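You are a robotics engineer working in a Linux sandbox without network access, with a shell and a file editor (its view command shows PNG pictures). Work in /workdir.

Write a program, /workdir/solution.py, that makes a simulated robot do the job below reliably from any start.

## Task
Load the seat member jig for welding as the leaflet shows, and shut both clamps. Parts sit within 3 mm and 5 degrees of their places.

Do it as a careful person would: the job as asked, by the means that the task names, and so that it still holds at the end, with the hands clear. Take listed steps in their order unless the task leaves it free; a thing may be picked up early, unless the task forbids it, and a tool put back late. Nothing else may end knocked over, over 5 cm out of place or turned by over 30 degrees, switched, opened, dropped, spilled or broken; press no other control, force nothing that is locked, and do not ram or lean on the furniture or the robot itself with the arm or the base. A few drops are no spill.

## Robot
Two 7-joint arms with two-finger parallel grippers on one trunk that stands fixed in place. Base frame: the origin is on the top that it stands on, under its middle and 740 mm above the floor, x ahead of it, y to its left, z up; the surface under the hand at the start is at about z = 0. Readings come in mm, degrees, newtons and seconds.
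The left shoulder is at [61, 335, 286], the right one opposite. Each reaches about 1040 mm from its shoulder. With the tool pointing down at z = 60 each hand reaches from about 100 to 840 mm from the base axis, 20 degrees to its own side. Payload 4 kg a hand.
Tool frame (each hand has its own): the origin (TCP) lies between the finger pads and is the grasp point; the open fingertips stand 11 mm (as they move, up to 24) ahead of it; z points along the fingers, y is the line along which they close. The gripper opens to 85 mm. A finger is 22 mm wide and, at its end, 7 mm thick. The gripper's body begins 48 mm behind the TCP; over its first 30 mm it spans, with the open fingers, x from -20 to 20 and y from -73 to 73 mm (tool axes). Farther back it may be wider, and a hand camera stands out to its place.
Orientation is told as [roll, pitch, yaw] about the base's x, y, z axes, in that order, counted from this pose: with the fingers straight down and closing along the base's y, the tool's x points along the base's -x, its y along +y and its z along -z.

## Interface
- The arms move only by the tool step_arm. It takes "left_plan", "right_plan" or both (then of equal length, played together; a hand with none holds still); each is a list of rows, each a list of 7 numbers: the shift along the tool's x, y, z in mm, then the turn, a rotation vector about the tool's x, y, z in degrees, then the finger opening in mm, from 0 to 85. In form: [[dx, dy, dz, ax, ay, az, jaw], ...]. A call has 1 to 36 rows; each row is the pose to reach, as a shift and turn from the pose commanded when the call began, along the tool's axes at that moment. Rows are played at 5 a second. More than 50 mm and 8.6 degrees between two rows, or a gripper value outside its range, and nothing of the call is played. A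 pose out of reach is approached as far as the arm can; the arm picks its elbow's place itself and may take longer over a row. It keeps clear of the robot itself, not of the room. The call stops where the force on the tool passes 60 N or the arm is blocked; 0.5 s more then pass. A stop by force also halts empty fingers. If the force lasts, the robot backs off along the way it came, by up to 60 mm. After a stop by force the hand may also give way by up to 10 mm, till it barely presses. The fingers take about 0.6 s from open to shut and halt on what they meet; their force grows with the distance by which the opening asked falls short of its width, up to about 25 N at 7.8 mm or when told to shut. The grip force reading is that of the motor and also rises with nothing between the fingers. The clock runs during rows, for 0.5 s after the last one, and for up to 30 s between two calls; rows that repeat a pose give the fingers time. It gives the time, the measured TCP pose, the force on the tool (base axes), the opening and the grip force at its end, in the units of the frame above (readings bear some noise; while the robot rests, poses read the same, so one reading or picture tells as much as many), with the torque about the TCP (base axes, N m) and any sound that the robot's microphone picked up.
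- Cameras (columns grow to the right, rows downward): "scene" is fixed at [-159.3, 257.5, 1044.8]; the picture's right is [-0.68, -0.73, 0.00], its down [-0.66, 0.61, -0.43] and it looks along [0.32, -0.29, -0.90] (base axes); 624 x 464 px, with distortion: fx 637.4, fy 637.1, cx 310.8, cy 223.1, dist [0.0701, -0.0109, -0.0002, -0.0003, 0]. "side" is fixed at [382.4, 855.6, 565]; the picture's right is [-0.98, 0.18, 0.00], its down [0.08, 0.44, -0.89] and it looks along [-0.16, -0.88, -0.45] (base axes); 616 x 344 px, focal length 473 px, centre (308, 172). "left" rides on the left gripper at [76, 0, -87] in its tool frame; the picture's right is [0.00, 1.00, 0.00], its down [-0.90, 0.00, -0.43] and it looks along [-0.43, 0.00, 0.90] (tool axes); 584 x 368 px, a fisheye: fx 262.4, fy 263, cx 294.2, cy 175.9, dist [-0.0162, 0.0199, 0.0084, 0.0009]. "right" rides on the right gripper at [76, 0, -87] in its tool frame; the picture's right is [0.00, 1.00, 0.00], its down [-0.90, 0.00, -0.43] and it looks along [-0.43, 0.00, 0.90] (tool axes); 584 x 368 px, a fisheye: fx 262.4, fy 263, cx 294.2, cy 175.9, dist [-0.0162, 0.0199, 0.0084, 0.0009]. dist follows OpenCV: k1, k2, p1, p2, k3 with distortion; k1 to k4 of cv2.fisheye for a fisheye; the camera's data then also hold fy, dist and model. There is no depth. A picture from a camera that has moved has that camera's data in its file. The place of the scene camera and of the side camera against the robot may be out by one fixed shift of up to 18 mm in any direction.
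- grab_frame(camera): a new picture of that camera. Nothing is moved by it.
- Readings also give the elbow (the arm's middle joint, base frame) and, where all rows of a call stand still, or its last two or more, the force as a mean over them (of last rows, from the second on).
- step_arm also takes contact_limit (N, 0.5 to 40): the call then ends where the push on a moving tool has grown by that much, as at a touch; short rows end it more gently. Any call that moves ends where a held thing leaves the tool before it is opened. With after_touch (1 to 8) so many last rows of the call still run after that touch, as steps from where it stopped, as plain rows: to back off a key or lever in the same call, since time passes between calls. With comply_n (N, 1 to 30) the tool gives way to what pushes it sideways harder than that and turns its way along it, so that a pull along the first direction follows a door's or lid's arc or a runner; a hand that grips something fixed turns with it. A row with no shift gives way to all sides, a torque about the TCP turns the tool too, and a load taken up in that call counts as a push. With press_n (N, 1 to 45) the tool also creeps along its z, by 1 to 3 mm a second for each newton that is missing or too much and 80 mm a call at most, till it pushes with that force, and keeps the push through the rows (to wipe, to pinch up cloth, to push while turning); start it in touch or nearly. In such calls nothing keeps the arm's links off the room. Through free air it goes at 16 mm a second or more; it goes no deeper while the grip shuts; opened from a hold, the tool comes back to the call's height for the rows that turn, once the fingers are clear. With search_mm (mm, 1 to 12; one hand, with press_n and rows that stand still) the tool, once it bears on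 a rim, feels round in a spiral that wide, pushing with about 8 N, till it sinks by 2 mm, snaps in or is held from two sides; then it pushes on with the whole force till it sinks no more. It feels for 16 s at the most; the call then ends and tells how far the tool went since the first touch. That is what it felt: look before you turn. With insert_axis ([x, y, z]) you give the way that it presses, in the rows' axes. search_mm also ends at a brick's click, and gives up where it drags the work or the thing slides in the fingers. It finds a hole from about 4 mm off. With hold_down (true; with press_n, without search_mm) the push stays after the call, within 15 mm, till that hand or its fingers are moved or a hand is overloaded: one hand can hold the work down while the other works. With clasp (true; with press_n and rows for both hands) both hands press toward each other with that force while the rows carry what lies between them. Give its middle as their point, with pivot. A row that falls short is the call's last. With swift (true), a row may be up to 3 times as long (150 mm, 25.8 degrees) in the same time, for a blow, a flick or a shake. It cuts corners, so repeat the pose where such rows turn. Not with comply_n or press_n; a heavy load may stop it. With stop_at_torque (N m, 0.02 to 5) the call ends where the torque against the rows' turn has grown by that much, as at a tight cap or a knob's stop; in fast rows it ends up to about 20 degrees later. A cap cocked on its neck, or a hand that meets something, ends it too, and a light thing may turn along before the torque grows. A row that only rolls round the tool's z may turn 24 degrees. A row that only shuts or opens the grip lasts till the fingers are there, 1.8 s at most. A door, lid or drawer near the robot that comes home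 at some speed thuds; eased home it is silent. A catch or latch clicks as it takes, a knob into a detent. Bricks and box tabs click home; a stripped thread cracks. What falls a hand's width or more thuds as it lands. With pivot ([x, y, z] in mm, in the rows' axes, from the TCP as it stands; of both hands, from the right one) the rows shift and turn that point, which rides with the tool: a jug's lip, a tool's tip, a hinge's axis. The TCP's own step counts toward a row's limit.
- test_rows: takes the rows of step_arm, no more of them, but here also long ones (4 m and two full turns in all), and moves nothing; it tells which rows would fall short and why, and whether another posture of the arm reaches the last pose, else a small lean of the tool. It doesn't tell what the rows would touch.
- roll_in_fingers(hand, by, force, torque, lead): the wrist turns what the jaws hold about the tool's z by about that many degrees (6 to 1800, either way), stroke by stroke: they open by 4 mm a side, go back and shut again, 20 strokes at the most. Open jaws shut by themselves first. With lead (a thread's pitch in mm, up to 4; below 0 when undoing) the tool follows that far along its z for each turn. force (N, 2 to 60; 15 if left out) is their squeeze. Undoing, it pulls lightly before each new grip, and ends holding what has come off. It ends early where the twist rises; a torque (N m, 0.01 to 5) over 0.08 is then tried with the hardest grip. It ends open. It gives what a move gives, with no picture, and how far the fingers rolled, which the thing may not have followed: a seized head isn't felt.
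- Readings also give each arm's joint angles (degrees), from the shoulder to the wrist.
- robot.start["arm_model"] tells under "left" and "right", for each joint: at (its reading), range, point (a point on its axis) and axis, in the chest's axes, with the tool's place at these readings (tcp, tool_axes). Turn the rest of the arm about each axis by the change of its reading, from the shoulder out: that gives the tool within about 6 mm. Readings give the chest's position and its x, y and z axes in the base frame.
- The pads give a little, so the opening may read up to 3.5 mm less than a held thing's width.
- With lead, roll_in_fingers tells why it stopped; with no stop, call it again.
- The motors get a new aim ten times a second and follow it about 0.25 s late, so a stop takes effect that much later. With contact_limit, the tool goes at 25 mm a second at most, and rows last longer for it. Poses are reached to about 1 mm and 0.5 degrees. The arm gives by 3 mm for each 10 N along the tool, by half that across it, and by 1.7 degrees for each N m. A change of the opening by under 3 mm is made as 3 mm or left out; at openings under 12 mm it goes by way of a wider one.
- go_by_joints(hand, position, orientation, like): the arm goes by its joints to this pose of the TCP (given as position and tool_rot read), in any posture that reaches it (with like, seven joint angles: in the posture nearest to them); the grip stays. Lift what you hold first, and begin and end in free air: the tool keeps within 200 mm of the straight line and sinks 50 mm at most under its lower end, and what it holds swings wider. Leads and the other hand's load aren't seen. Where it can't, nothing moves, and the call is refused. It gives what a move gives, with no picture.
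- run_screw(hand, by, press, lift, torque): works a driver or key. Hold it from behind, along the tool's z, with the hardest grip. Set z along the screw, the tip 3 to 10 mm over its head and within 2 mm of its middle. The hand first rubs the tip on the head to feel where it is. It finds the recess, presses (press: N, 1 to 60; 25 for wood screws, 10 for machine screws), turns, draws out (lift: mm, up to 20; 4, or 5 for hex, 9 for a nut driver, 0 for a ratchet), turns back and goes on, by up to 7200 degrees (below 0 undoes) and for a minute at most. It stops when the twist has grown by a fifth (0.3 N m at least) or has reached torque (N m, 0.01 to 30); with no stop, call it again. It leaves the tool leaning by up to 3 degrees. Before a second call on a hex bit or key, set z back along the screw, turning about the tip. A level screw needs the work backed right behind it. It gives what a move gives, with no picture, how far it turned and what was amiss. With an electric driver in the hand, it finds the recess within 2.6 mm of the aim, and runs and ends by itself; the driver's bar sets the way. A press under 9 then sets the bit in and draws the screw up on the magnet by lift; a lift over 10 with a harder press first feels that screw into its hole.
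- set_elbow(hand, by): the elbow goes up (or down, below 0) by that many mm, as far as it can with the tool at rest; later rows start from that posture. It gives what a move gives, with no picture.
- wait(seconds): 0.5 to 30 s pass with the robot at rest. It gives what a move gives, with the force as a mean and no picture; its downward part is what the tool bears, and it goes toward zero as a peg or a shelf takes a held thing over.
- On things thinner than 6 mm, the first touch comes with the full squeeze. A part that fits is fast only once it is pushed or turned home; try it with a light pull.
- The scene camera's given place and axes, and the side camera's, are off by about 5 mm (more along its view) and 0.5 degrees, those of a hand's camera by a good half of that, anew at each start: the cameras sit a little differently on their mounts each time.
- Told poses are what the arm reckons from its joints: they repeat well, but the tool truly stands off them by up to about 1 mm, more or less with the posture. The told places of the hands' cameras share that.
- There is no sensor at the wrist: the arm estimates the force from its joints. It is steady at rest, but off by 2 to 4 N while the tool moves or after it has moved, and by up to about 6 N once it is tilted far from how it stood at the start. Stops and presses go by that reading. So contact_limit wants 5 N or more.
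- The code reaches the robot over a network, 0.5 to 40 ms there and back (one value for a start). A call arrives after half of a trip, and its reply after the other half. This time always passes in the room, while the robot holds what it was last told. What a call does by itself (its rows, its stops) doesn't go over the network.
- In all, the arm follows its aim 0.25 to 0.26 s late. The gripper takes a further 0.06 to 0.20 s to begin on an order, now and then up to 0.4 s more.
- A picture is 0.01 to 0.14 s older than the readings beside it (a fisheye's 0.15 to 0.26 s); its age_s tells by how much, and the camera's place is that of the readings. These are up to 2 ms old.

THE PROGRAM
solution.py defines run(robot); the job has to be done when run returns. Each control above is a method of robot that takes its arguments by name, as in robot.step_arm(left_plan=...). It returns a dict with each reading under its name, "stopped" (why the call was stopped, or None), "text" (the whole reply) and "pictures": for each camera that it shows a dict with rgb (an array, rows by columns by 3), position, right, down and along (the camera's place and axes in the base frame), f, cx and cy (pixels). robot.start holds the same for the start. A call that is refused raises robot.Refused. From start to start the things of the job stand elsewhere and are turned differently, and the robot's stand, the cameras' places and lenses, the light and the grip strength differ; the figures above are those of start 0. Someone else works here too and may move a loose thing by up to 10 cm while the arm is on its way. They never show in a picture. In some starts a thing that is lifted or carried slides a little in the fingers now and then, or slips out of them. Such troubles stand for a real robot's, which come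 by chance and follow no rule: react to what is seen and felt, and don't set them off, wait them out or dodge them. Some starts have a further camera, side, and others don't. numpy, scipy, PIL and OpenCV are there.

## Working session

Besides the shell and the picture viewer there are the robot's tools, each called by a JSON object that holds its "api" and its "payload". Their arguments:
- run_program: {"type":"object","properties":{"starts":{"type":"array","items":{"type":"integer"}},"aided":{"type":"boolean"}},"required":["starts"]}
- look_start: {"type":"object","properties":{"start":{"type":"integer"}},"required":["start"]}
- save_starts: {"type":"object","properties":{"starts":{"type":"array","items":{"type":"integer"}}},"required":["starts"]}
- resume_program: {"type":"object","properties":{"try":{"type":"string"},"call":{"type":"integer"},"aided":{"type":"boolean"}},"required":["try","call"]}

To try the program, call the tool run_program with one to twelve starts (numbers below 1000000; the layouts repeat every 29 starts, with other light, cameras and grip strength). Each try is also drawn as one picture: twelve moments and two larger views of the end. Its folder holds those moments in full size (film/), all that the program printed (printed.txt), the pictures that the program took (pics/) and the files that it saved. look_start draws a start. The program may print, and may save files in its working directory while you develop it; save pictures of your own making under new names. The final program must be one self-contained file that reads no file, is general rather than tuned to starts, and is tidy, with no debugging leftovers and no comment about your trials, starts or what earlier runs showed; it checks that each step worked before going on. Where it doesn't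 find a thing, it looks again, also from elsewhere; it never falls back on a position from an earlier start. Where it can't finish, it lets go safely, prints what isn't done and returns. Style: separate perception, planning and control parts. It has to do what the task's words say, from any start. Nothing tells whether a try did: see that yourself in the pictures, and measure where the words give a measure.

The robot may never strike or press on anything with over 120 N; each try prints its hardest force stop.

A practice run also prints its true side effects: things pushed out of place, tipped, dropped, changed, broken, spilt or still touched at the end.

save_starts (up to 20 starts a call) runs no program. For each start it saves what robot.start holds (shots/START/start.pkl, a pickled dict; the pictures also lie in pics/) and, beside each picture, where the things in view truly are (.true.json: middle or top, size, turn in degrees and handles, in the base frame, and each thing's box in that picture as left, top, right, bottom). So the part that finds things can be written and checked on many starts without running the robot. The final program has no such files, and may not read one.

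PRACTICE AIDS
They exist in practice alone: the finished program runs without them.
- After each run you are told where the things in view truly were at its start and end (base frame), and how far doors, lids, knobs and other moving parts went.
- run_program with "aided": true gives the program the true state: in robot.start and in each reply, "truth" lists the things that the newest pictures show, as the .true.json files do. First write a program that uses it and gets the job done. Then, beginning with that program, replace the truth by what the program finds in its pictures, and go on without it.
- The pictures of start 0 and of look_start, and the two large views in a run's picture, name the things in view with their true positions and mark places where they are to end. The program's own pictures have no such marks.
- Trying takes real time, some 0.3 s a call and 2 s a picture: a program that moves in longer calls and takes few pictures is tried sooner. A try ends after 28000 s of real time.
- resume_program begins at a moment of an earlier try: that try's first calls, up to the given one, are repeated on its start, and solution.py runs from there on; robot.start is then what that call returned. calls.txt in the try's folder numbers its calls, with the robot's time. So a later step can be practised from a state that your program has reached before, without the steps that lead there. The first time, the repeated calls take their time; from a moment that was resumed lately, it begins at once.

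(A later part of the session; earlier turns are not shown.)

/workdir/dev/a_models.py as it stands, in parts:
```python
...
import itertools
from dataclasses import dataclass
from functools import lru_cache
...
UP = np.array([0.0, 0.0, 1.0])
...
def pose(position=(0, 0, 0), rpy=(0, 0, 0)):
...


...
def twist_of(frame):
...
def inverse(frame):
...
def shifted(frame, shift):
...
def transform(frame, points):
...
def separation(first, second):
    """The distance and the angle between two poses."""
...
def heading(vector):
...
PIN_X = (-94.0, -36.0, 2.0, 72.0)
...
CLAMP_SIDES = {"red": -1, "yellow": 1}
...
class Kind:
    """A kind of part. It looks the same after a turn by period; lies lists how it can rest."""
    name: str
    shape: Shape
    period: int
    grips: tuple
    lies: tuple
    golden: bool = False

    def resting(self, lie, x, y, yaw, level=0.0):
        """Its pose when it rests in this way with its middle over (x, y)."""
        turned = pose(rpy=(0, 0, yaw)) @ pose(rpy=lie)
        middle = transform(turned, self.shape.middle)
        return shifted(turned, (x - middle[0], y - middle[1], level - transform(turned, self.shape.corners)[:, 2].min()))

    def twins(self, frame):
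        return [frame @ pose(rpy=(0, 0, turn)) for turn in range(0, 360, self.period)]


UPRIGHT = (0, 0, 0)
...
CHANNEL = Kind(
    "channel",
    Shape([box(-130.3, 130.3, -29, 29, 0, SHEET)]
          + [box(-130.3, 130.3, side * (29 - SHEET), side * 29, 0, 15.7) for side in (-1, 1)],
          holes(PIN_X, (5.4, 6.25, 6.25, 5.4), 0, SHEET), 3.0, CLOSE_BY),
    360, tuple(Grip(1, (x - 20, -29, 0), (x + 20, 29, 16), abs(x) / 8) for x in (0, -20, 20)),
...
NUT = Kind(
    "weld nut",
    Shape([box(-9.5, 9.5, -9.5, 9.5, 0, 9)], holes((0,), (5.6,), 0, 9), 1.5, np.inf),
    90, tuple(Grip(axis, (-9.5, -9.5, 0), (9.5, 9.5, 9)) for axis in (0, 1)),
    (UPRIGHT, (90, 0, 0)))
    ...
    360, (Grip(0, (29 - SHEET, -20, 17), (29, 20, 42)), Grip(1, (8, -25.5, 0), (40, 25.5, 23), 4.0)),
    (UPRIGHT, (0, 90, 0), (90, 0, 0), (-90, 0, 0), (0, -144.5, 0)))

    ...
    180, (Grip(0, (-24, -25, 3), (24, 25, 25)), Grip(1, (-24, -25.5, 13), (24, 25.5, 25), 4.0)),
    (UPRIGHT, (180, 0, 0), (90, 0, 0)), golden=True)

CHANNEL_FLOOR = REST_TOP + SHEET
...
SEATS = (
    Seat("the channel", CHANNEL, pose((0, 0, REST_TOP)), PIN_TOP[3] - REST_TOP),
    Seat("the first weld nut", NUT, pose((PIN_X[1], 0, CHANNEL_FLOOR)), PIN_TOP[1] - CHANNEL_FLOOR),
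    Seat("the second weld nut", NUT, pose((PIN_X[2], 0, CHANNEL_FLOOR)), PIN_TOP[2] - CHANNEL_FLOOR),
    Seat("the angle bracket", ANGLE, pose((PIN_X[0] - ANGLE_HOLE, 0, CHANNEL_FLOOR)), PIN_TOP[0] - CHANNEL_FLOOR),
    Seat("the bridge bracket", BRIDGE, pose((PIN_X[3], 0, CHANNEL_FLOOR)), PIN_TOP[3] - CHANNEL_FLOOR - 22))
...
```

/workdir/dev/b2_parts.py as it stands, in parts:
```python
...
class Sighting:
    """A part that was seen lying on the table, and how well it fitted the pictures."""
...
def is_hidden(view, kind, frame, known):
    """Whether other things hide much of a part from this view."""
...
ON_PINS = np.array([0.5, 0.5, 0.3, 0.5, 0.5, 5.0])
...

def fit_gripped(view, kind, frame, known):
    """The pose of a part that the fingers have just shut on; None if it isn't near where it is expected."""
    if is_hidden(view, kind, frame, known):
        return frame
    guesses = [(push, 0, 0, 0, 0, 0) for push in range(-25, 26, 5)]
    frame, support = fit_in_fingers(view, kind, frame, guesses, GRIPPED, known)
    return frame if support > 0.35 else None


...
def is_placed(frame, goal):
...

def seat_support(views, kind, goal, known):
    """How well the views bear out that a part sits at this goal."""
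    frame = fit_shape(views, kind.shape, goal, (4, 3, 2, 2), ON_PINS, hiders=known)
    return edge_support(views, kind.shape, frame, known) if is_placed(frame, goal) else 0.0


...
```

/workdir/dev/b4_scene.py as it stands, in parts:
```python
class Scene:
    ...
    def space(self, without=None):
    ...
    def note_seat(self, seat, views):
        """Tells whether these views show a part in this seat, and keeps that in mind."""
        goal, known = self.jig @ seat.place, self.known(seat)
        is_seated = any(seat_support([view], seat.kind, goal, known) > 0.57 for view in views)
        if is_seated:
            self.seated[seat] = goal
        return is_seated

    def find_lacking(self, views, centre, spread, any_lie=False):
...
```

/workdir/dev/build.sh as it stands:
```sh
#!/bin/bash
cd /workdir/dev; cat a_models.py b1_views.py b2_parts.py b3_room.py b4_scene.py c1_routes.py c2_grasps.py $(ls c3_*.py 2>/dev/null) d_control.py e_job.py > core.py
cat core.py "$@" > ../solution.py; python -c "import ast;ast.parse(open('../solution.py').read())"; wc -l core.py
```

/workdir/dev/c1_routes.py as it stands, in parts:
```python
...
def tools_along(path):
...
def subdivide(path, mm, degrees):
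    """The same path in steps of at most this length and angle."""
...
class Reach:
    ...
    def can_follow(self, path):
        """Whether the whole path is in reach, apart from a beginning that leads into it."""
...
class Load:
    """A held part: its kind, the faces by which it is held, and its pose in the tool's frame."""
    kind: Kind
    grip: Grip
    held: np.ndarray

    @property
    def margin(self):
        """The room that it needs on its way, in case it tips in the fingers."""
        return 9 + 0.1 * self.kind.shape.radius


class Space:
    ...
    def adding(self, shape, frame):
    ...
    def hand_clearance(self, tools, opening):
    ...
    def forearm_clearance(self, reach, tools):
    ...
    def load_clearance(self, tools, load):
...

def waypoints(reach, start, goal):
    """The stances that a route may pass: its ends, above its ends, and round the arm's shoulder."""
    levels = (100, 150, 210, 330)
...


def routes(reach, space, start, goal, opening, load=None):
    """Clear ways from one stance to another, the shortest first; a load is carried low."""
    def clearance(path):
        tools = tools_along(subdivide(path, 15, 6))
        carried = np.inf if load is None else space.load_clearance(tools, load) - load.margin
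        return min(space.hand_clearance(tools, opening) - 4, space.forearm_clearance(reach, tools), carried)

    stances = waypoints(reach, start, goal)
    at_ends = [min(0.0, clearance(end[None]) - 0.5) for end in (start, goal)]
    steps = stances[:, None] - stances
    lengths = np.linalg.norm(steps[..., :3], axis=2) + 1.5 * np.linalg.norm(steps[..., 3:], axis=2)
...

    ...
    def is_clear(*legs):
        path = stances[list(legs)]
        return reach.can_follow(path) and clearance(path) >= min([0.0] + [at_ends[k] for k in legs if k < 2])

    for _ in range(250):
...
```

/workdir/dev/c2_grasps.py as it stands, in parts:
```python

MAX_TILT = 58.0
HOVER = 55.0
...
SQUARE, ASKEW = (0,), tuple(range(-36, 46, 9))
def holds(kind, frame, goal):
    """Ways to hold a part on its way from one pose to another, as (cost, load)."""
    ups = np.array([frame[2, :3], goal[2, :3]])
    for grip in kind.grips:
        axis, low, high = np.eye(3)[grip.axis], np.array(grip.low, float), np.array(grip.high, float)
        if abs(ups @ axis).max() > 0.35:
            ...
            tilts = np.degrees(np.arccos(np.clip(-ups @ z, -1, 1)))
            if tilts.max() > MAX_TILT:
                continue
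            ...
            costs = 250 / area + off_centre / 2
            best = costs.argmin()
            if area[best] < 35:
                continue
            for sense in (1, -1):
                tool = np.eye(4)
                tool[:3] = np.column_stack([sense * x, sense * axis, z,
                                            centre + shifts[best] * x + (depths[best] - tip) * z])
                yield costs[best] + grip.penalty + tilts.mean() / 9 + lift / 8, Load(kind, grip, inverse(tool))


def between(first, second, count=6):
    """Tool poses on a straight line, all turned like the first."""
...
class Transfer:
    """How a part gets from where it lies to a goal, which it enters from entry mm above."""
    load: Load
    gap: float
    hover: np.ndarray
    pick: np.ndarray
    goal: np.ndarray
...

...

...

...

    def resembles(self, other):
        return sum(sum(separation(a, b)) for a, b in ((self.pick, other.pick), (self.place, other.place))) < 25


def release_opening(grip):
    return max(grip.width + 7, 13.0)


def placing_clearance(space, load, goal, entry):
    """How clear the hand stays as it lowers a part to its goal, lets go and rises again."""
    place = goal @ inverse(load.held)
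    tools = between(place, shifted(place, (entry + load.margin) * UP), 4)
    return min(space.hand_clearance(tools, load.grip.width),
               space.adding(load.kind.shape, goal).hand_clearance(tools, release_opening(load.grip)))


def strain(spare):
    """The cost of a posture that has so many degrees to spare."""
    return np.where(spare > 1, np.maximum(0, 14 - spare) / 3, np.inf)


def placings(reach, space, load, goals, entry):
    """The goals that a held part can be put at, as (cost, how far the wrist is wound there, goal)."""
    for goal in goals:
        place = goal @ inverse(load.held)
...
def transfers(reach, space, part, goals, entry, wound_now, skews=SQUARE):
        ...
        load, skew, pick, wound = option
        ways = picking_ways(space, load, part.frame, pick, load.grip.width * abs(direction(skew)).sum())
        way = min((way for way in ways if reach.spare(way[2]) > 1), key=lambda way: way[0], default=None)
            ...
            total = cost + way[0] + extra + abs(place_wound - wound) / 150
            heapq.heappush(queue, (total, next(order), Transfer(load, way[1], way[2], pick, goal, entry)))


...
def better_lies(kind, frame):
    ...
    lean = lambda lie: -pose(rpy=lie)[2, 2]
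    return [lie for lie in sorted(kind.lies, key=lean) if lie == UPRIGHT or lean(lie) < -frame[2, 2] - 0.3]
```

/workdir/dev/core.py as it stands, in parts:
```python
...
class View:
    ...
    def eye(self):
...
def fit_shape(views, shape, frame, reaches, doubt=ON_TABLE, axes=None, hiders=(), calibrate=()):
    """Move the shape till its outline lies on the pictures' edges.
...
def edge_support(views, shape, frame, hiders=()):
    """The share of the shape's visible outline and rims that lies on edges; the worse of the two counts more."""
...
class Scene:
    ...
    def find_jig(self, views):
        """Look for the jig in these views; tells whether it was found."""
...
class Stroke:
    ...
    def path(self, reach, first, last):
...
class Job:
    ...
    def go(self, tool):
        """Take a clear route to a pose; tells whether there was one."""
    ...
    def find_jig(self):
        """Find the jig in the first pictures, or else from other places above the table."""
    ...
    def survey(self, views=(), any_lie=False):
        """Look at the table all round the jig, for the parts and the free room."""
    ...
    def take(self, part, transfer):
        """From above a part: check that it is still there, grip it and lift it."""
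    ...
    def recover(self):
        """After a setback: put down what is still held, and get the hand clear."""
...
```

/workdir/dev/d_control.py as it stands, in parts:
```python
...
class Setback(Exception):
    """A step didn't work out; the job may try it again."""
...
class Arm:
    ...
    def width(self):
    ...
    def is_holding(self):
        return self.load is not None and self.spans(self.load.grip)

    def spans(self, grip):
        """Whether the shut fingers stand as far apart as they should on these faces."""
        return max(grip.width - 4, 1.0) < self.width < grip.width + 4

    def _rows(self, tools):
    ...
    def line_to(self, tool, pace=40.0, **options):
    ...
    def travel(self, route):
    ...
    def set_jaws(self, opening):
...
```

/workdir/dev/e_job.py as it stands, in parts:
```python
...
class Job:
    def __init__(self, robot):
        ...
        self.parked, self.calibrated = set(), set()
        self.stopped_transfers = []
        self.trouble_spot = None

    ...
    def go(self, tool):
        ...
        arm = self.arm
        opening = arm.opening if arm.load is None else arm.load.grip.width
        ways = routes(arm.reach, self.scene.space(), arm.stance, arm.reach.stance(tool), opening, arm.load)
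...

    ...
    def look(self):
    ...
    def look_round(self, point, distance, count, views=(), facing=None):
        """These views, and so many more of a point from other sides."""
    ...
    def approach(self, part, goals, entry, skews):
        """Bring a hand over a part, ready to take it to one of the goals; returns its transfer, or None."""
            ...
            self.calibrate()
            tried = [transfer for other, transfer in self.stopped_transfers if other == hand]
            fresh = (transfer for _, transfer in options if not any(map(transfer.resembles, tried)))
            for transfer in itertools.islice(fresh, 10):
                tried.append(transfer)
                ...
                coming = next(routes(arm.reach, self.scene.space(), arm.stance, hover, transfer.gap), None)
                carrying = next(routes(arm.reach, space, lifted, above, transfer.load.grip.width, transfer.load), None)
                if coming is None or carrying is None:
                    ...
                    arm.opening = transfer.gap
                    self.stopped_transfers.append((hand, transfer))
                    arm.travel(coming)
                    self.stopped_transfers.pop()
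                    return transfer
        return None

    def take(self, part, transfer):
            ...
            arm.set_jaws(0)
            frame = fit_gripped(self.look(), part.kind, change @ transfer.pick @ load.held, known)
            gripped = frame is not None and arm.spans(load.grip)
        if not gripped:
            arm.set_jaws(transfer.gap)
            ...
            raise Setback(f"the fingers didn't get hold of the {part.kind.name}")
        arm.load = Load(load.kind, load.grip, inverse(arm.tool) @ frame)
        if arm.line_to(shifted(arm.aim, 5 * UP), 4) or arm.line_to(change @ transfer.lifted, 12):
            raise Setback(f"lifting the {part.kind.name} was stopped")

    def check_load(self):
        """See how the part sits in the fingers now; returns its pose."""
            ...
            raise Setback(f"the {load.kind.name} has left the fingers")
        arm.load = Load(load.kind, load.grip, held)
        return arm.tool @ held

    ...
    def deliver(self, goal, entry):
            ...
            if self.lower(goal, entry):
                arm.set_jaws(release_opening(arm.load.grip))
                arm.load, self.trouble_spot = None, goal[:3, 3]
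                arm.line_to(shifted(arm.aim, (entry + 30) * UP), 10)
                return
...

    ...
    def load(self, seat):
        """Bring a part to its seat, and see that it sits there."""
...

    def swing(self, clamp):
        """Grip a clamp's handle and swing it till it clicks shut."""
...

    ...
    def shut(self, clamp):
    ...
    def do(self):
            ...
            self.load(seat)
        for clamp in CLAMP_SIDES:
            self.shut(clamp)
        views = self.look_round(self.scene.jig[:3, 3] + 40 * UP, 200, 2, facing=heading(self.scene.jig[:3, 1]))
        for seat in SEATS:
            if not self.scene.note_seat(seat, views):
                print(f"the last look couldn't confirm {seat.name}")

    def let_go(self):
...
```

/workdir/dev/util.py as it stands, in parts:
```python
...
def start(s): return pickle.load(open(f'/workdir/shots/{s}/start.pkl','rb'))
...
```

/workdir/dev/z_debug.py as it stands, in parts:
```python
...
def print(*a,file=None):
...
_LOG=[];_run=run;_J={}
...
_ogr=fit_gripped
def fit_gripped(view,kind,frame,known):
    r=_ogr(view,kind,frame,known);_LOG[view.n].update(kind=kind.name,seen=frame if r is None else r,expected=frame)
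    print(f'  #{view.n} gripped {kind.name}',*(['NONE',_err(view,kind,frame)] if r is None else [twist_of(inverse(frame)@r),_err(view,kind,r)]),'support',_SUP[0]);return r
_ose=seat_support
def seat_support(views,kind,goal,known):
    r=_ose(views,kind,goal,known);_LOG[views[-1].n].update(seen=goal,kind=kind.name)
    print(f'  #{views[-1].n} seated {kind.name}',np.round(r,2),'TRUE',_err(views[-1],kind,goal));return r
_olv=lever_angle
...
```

```bash
cd /workdir && cp -r dev dev_bak4 && python - <<'E'
import re
def sub(f,a,b,n=1):
    s=open('dev/'+f).read(); assert s.count(a)>=1,(f,a); 
    if n: assert s.count(a)==n,(f,a,s.count(a))
    open('dev/'+f,'w').write(s.replace(a,b))
# --- load width
sub('a_models.py','from dataclasses import dataclass','from dataclasses import dataclass, replace')
sub('c1_routes.py','''    """A held part: its kind, the faces by which it is held, and its pose in the tool's frame."""
    kind: Kind
    grip: Grip
    held: np.ndarray
''','''    """A held part: its kind, the faces by which it is held, its pose in the tool's frame and its width there."""
    kind: Kind
    grip: Grip
    held: np.ndarray
    width: float
''')
sub('c1_routes.py','''    def clearance(path):
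        tools = tools_along(subdivide(path, 15, 6))
        carried = np.inf if load is None else space.load_clearance(tools, load) - load.margin
        return min(space.hand_clearance(tools, opening) - 4, space.forearm_clearance(reach, tools), carried)

    stances = waypoints(reach, start, goal)
    at_ends = [min(0.0, clearance(end[None]) - 0.5) for end in (start, goal)]
''','''    def clearance(path):
        tools = tools_along(path)
        carried = np.inf if load is None else space.load_clearance(tools, load) - load.margin
        return min(space.hand_clearance(tools, opening) - TRAVEL_MARGIN, space.forearm_clearance(reach, tools), carried)

    stances = waypoints(reach, start, goal)
    at_ends = [min(0.0, clearance(end[None]) - 0.5) for end in (start, goal)]
''')
sub('c1_routes.py','''        path = stances[list(legs)]
        return reach.can_follow(path) and clearance(path) >= min([0.0] + [at_ends[k] for k in legs if k < 2])
''','''        path = subdivide(stances[list(legs)], 12, 5)
        needed = np.min([np.where(np.linalg.norm(path[:, :3] - end[:3], axis=1) < 70, least, 0.0)
                         for end, least in zip(stances, at_ends)], 0)
        return reach.can_follow(stances[list(legs)]) and all(
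            clearance(path[needed == least]) >= least for least in np.unique(needed))
''')
sub('c1_routes.py','''def waypoints(reach''','''TRAVEL_MARGIN = 10.0


def waypoints(reach''')
sub('c1_routes.py','''    """Clear ways from one stance to another, the shortest first; a load is carried low."""''',
'''    """Clear ways from one stance to another, the shortest first; a load is carried low.

    Near its ends a way may be as tight as the ends themselves are.
    """''')
sub('c2_grasps.py','''            best = costs.argmin()
            if area[best] < 35:
                continue
            for sense in (1, -1):
                tool = np.eye(4)
                tool[:3] = np.column_stack([sense * x, sense * axis, z,
                                            centre + shifts[best] * x + (depths[best] - tip) * z])
                yield costs[best] + grip.penalty + tilts.mean() / 9 + lift / 8, Load(kind, grip, inverse(tool))
''','''            costs += grip.penalty + tilts.mean() / 9 + lift / 8
            for k, sense in itertools.product(np.unique(np.clip(costs.argmin() + [-4, 0, 4], 0, len(shifts) - 1)), (1, -1)):
                if area[k] >= 35:
                    tool = np.eye(4)
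                    tool[:3] = np.column_stack([sense * x, sense * axis, z, centre + shifts[k] * x + (depths[k] - tip) * z])
                    yield costs[k] + 2 * (k != costs.argmin()), Load(kind, grip, inverse(tool), grip.width)
''')
sub('c2_grasps.py','''    load: Load
    gap: float
''','''    load: Load
    skew: float
    gap: float
''')
sub('c2_grasps.py','Transfer(load, way[1], way[2], pick, goal, entry)','Transfer(load, skew, *way[1:], pick, goal, entry)')
sub('c2_grasps.py','''    def resembles(self, other):
        return sum(sum(separation(a, b)) for a, b in ((self.pick, other.pick), (self.place, other.place))) < 25


def release_opening(grip):
    return max(grip.width + 7, 13.0)


def placing_clearance(space, load, goal, entry):
    """How clear the hand stays as it lowers a part to its goal, lets go and rises again."""
    place = goal @ inverse(load.held)
    tools = between(place, shifted(place, (entry + load.margin) * UP), 4)
    return min(space.hand_clearance(tools, load.grip.width),
               space.adding(load.kind.shape, goal).hand_clearance(tools, release_opening(load.grip)))
''','''    def resembles(self, other):
        return is_alike(self.pick, other.pick) and is_alike(self.place, other.place)


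def is_alike(first, second):
    return sum(separation(first, second)) < 13


def release_opening(load):
    return max(load.width + 7, 13.0)


def withdrawn(tool, entry):
    """Where the hand goes once it has let go: straight up from the pins, and backward on the table."""
    return shifted(tool, (entry + 30) * UP if entry else -45 * tool[:3, 2])


def placing_clearance(space, load, goal, entry):
    """How clear the hand stays as it lowers a part to its goal, lets go and withdraws."""
    place = goal @ inverse(load.held)
    coming, going = (between(place, end, 4) for end in (shifted(place, (entry + load.margin) * UP), withdrawn(place, entry)))
    return min(space.hand_clearance(coming, load.width),
               space.adding(load.kind.shape, goal).hand_clearance(going, release_opening(load)))
''')
sub('c2_grasps.py','load.grip.width * abs','load.width * abs')
sub('c2_grasps.py','''    return [lie for lie in sorted(kind.lies, key=lean) if lie == UPRIGHT or lean(lie) < -frame[2, 2] - 0.3]''',
'''    lies = sorted(kind.lies + kind.tumbles, key=lean)
    return [lie for lie in lies if lie == UPRIGHT or lean(lie) < -frame[2, 2] - 0.3]''')
sub('a_models.py','''    """A kind of part. It looks the same after a turn by period; lies lists how it can rest."""''',
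'''    """A kind of part. It looks the same after a turn by period.

    lies lists how it can rest, and tumbles how it can be stood so that it tips over to upright.
    """''')
sub('a_models.py','''    lies: tuple
    golden''','''    lies: tuple
    tumbles: tuple = ()
    golden''')
sub('a_models.py','''(-90, 0, 0), (0, -144.5, 0)))''','''(-90, 0, 0), (0, -144.5, 0)), ((0, -42, 0),))''')
sub('a_models.py','''(90, 0, 0)), golden=True)''','''(90, 0, 0)), ((0, 72, 0), (0, -72, 0)), golden=True)''')
# --- perception
sub('b2_parts.py','''def fit_gripped(view, kind, frame, known):
    """The pose of a part that the fingers have just shut on; None if it isn't near where it is expected."""
    if is_hidden(view, kind, frame, known):
        return frame
    guesses = [(push, 0, 0, 0, 0, 0) for push in range(-25, 26, 5)]
''','''def fit_gripped(view, kind, frame, known, is_square):
    """The pose of a part that the fingers have just shut on; None if it isn't near where it is expected."""
    if is_hidden(view, kind, frame, known):
        return frame
    turns = (0,) if is_square else (-45, -36, -27, -18, -9, 9, 18, 27, 36, 45)
    guesses = [(push, 0, 0, 0, 0, turn) for push in range(-25, 26, 5) for turn in turns]
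''')
sub('b2_parts.py','''def seat_support(views, kind, goal, known):
    """How well the views bear out that a part sits at this goal."""
    frame = fit_shape(views, kind.shape, goal, (4, 3, 2, 2), ON_PINS, hiders=known)
    return edge_support(views, kind.shape, frame, known) if is_placed(frame, goal) else 0.0
''','''def fit_seated(views, kind, goal, known):
    """How well the views bear out a part on the pins of this goal, and its pose; a nut may have turned there."""
    turns = range(-40, 41, 10) if kind is NUT else (0,)
    fits = [fit_shape(views, kind.shape, goal @ pose(rpy=(0, 0, turn)), (4, 3, 2, 2), ON_PINS, hiders=known)
            for turn in turns]
    return max(((edge_support(views, kind.shape, frame, known), frame) for frame in fits), key=lambda fit: fit[0])
''')
sub('b4_scene.py','''        """Tells whether these views show a part in this seat, and keeps that in mind."""
        goal, known = self.jig @ seat.place, self.known(seat)
        is_seated = any(seat_support([view], seat.kind, goal, known) > 0.57 for view in views)
        if is_seated:
            self.seated[seat] = goal
        return is_seated
''','''        """Tells whether one of these views shows a part in this seat, and keeps its pose in mind."""
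        goal, known = self.jig @ seat.place, self.known(seat)
        fits = [fit_seated([view], seat.kind, goal, known) for view in views]
        support, frame = max(fits, key=lambda fit: fit[0], default=(0.0, goal))
        is_seated = support > 0.57 and separation(goal, frame)[0] < 3 and (seat.kind is NUT or is_placed(frame, goal))
        if is_seated:
            self.seated[seat] = frame
        return is_seated
''')
# --- control
sub('d_control.py','''        return self.load is not None and self.spans(self.load.grip)

    def spans(self, grip):
        """Whether the shut fingers stand as far apart as they should on these faces."""
        return max(grip.width - 4, 1.0) < self.width < grip.width + 4
''','''        return self.load is not None and self.spans(self.load.grip.width, self.load.width)

    def spans(self, least, most):
        """Whether the shut fingers stand as they should on a thing of such a width."""
        return max(least - 4, 1.0) < self.width < most + 3
''')
# --- job
sub('e_job.py','arm.load.grip.width','arm.load.width')
sub('e_job.py','transfer.load.grip.width','transfer.load.width')
sub('e_job.py','release_opening(arm.load.grip)','release_opening(arm.load)',2)
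sub('e_job.py','        self.stopped_transfers = []\n','        self.failed_picks = []\n')
sub('e_job.py','''            tried = [transfer for other, transfer in self.stopped_transfers if other == hand]
            fresh = (transfer for _, transfer in options if not any(map(transfer.resembles, tried)))
''','''            tried = []
            fresh = (transfer for _, transfer in options if not any(map(transfer.resembles, tried))
                     and not any(is_alike(transfer.pick, pick) for pick in self.failed_picks))
''')
sub('e_job.py','''                    self.stopped_transfers.append((hand, transfer))
                    arm.travel(coming)
                    self.stopped_transfers.pop()
''','''                    self.failed_picks.append(transfer.pick)
                    arm.travel(coming)
''')
sub('e_job.py','''            frame = fit_gripped(self.look(), part.kind, change @ transfer.pick @ load.held, known)
            gripped = frame is not None and arm.spans(load.grip)
''','''            is_square = arm.spans(load.width, load.width)
            frame = fit_gripped(self.look(), part.kind, change @ transfer.pick @ load.held, known, is_square)
            gripped = frame is not None and arm.spans(load.width, load.width + 20 * (transfer.skew != 0))
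''')
sub('e_job.py','''        arm.load = Load(load.kind, load.grip, inverse(arm.tool) @ frame)
''','''        arm.load = replace(load, held=inverse(arm.tool) @ frame, width=load.width if is_square else arm.width)
''')
sub('e_job.py','''            raise Setback(f"lifting the {part.kind.name} was stopped")
''','''            raise Setback(f"lifting the {part.kind.name} was stopped")
        self.failed_picks.pop()
''')
sub('e_job.py','arm.load = Load(load.kind, load.grip, held)','arm.load = replace(load, held=held)')
sub('e_job.py','arm.line_to(shifted(arm.aim, (entry + 30) * UP), 10)','arm.line_to(withdrawn(arm.aim, entry), 10)')
sub('e_job.py','''    def swing(self, clamp):''','''    def square_up(self, seat):
        """Turn a part on its pin till it stands square, by shutting the fingers on it and turning them."""
        frame, goal = self.scene.seated.pop(seat), self.scene.jig @ seat.place
        part = Sighting(seat.kind, UPRIGHT, frame, 1.0)
        self.scene.loose.append(part)
        transfer = self.approach(part, [goal], seat.entry, SQUARE)
        self.scene.loose.remove(part)
        self.scene.seated[seat] = frame
        if transfer is not None:
            arm = self.arm
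            if not arm.line_to(transfer.pick, 5, contact_limit=10):
                arm.set_jaws(0)
                arm.line_to(transfer.place, 3)
                arm.set_jaws(release_opening(transfer.load))
            arm.line_to(withdrawn(arm.aim, seat.entry), 10)
            self.scene.note_seat(seat, [self.look()])

    def inspect(self):
        """Look at the loaded parts once more, and square up a nut that has turned since."""
        scene = self.scene
        nuts = transform(scene.jig, ((PIN_X[1] + PIN_X[2]) / 2, 0, CHANNEL_FLOOR))
        views = self.look_round(nuts, 170, 2, facing=heading(scene.jig[:3, 1]))
        for seat in SEATS:
            scene.note_seat(seat, views)
            for _ in range(2):
                if seat.kind is NUT and separation(scene.seated[seat], scene.jig @ seat.place)[1] > 3:
                    self.square_up(seat)

    def swing(self, clamp):''')
sub('e_job.py','''        for clamp in CLAMP_SIDES:
            self.shut(clamp)
        views = self.look_round(self.scene.jig[:3, 3] + 40 * UP, 200, 2, facing=heading(self.scene.jig[:3, 1]))
        for seat in SEATS:
            if not self.scene.note_seat(seat, views):
                print(f"the last look couldn't confirm {seat.name}")
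''','''        self.inspect()
        for clamp in CLAMP_SIDES:
            self.shut(clamp)
''')
sub('z_debug.py','''def fit_gripped(view,kind,frame,known):
    r=_ogr(view,kind,frame,known);''','''def fit_gripped(view,kind,frame,known,*a):
    r=_ogr(view,kind,frame,known,*a);''')
sub('z_debug.py','''_ose=seat_support
def seat_support(views''','''_ose=fit_seated
def fit_seated(views''')
sub('z_debug.py',"np.round(r,2),'TRUE',","np.round(r[0],2),twist_of(inverse(goal)@r[1]),")
E
dev/build.sh z_debug.py; python dev/t26.py
```

```text
1992 core.py
[292.33 200.05   4.5 ] 74.38819518827287
0 left seat [] 0.4
0 left park [(np.float64(31.2), array([  -0.,  -36., -151.]), np.float64(38.8700576850888)), (np.float64(33.6), array([  -0.,  -36., -151.]), np.float64(38.8700576850888))] 2.9
0 left park [(np.float64(30.1), array([  -0.,  -36., -151.]), np.float64(38.8700576850888)), (np.float64(30.2), array([  -0.,  -36., -151.]), np.float64(38.8700576850888))] 2.8
0 left park [(np.float64(30.1), array([  -0.,  -36., -151.]), np.float64(38.8700576850888)), (np.float64(30.2), array([  -0.,  -36., -151.]), np.float64(38.8700576850888))] 2.8
0 right seat [] 0.5
0 right park [] 5.6
0 right park [] 5.6
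0 right park [] 5.6
1 left seat [] 0.4
1 left park [(np.float64(28.8), array([  -0.,  -36., -151.]), np.float64(48.8700576850888)), (np.float64(30.3), array([  -0.,  -36., -151.]), np.float64(48.8700576850888))] 3.0
1 left park [(np.float64(28.1), array([  -0.,  -36., -151.]), np.float64(48.8700576850888)), (np.float64(28.2), array([  -0.,  -36., -151.]), np.float64(48.8700576850888))] 3.0
1 left park [(np.float64(28.1), array([  -0.,  -36., -151.]), np.float64(48.8700576850888)), (np.float64(28.2), array([  -0.,  -36., -151.]), np.float64(48.8700576850888))] 3.0
1 right seat [] 0.5
1 right park [(np.float64(23.7), array([ -0.,  36., 128.]), np.float64(48.53924268668099)), (np.float64(25.1), array([ -0.,  36., 128.]), np.float64(48.53924268668099))] 5.3
1 right park [(np.float64(23.7), array([ -0.,  36., 128.]), np.float64(48.53924268668099)), (np.float64(24.4), array([ -0.,  36., 128.]), np.float64(48.53924268668099))] 5.2
1 right park [(np.float64(24.0), array([ -0.,  36., 128.]), np.float64(48.53924268668099)), (np.float64(25.8), array([ -0.,  36., 128.]), np.float64(48.53924268668099))] 5.1
```

```bash
cd /workdir && cat > dev/sub.py <<'E'
def sub(f,a,b,n=1):
    s=open('/workdir/dev/'+f).read(); assert s.count(a)>=1,(f,a)
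    if n: assert s.count(a)==n,(f,a,s.count(a))
    open('/workdir/dev/'+f,'w').write(s.replace(a,b))
E
python - <<'E'
import sys;sys.path.insert(0,'/workdir/dev')
from sub import sub
sub('a_models.py','((0, -42, 0),))','((0, -50, 0),))')
sub('a_models.py','((0, 72, 0), (0, -72, 0))','((0, 60, 0), (0, -60, 0))')
sub('c2_grasps.py','''    ups = np.array([frame[2, :3], goal[2, :3]])
''','''    ups = np.array([frame[2, :3], goal[2, :3]])
    steepest = np.clip(np.degrees(np.arccos(np.clip(ups[0] @ ups[1], -1, 1))) / 2 + 7, *TILT_LIMITS)
''')
sub('c2_grasps.py','tilts.max() > MAX_TILT','tilts.max() > steepest')
sub('c2_grasps.py','MAX_TILT = 58.0','TILT_LIMITS = (58.0, 67.0)')
E
cat > dev/z_dropdata.py <<'E'


# ---- data gathering: open the fingers near the jig, then photograph the fallen part
def _do(self):
    self.survey(self.find_jig());sc=self.scene
    rng=np.random.default_rng(int(abs(self.body.robot.start['left_position'][0]*1000+self.body.robot.start['right_position'][1]*77)))
    def drop(seat,u):
        parts=[p for p in sc.loose if p.kind is seat.kind]
        for part in parts:
            tr=self.approach(part,seat.kind.twins(sc.jig@seat.place),seat.entry,SQUARE)
            if tr is None: continue
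            self.take(part,tr);arm=self.arm
            r=rng.random();w=min(seat.kind.shape.radius*.5,25)
            v=-65+rng.uniform(-w,w) if r<.45 else rng.uniform(-50,-25) if r<.7 else rng.uniform(-20,20)
            for k in range(4):
                g=sc.jig@pose((u,v,0))@pose(rpy=(0,0,rng.uniform(-50,50)*(.4 if seat.kind is CHANNEL else 1)))@inverse(sc.jig@pose((seat.place[0,3],0,0)))@tr.goal
                if self.go(shifted(g,(seat.entry+arm.load.margin+6+10*k)*UP)@inverse(arm.load.held)): break
            arm.set_jaws(arm.load.width+25);spot=transform(arm.tool@arm.load.held,seat.kind.shape.middle)*(1,1,0);arm.load=None
            arm.line_to(shifted(arm.aim,60*UP));return spot
    first=rng.random()<.2
    if not first: self.load(SEATS[0])
    us=[(SEATS[0],rng.uniform(-30,30))] if first else [(SEATS[1],-36+rng.uniform(-10,10)),(SEATS[2],10+rng.uniform(-10,10)),(SEATS[3],-105+rng.uniform(-15,15)),(SEATS[4],90+rng.uniform(-15,15))]
    for seat,u in us:
        try: spot=drop(seat,u)
        except Setback as e:
            print(e)
            if self.arm.is_holding: self.recover();continue
            spot=None if self.arm.load is None else transform(self.arm.tool@self.arm.load.held,seat.kind.shape.middle)*(1,1,0);self.arm.load=None
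        if spot is None: continue
        views=self.look_round(spot,300,2)
        T=[t for v in views for t in _LOG[v.n]['truth'] or [] if seat.kind.name in t['name'] and all(np.linalg.norm(p.middle-t['centre'])>8 for p in sc.loose)]
        if not T: print('unseen',seat.name);continue
        t=min(T,key=lambda t:np.linalg.norm(t['centre']-spot))
        views+=self.look_round(np.array(t['centre'])+rng.normal(0,4,3),200 if seat.kind is not CHANNEL else 260,3)
        _LOG[views[-1].n]['case']=dict(kind=seat.kind.name,spot=spot,views=[v.n for v in views],true=t)
        print('case',seat.kind.name,transform(inverse(sc.jig),t['centre']).round(),t['tilt'])
Job.do=_do
Job.undone=lambda self:[]
E
dev/build.sh z_debug.py z_dropdata.py
```

```text
1993 core.py
```

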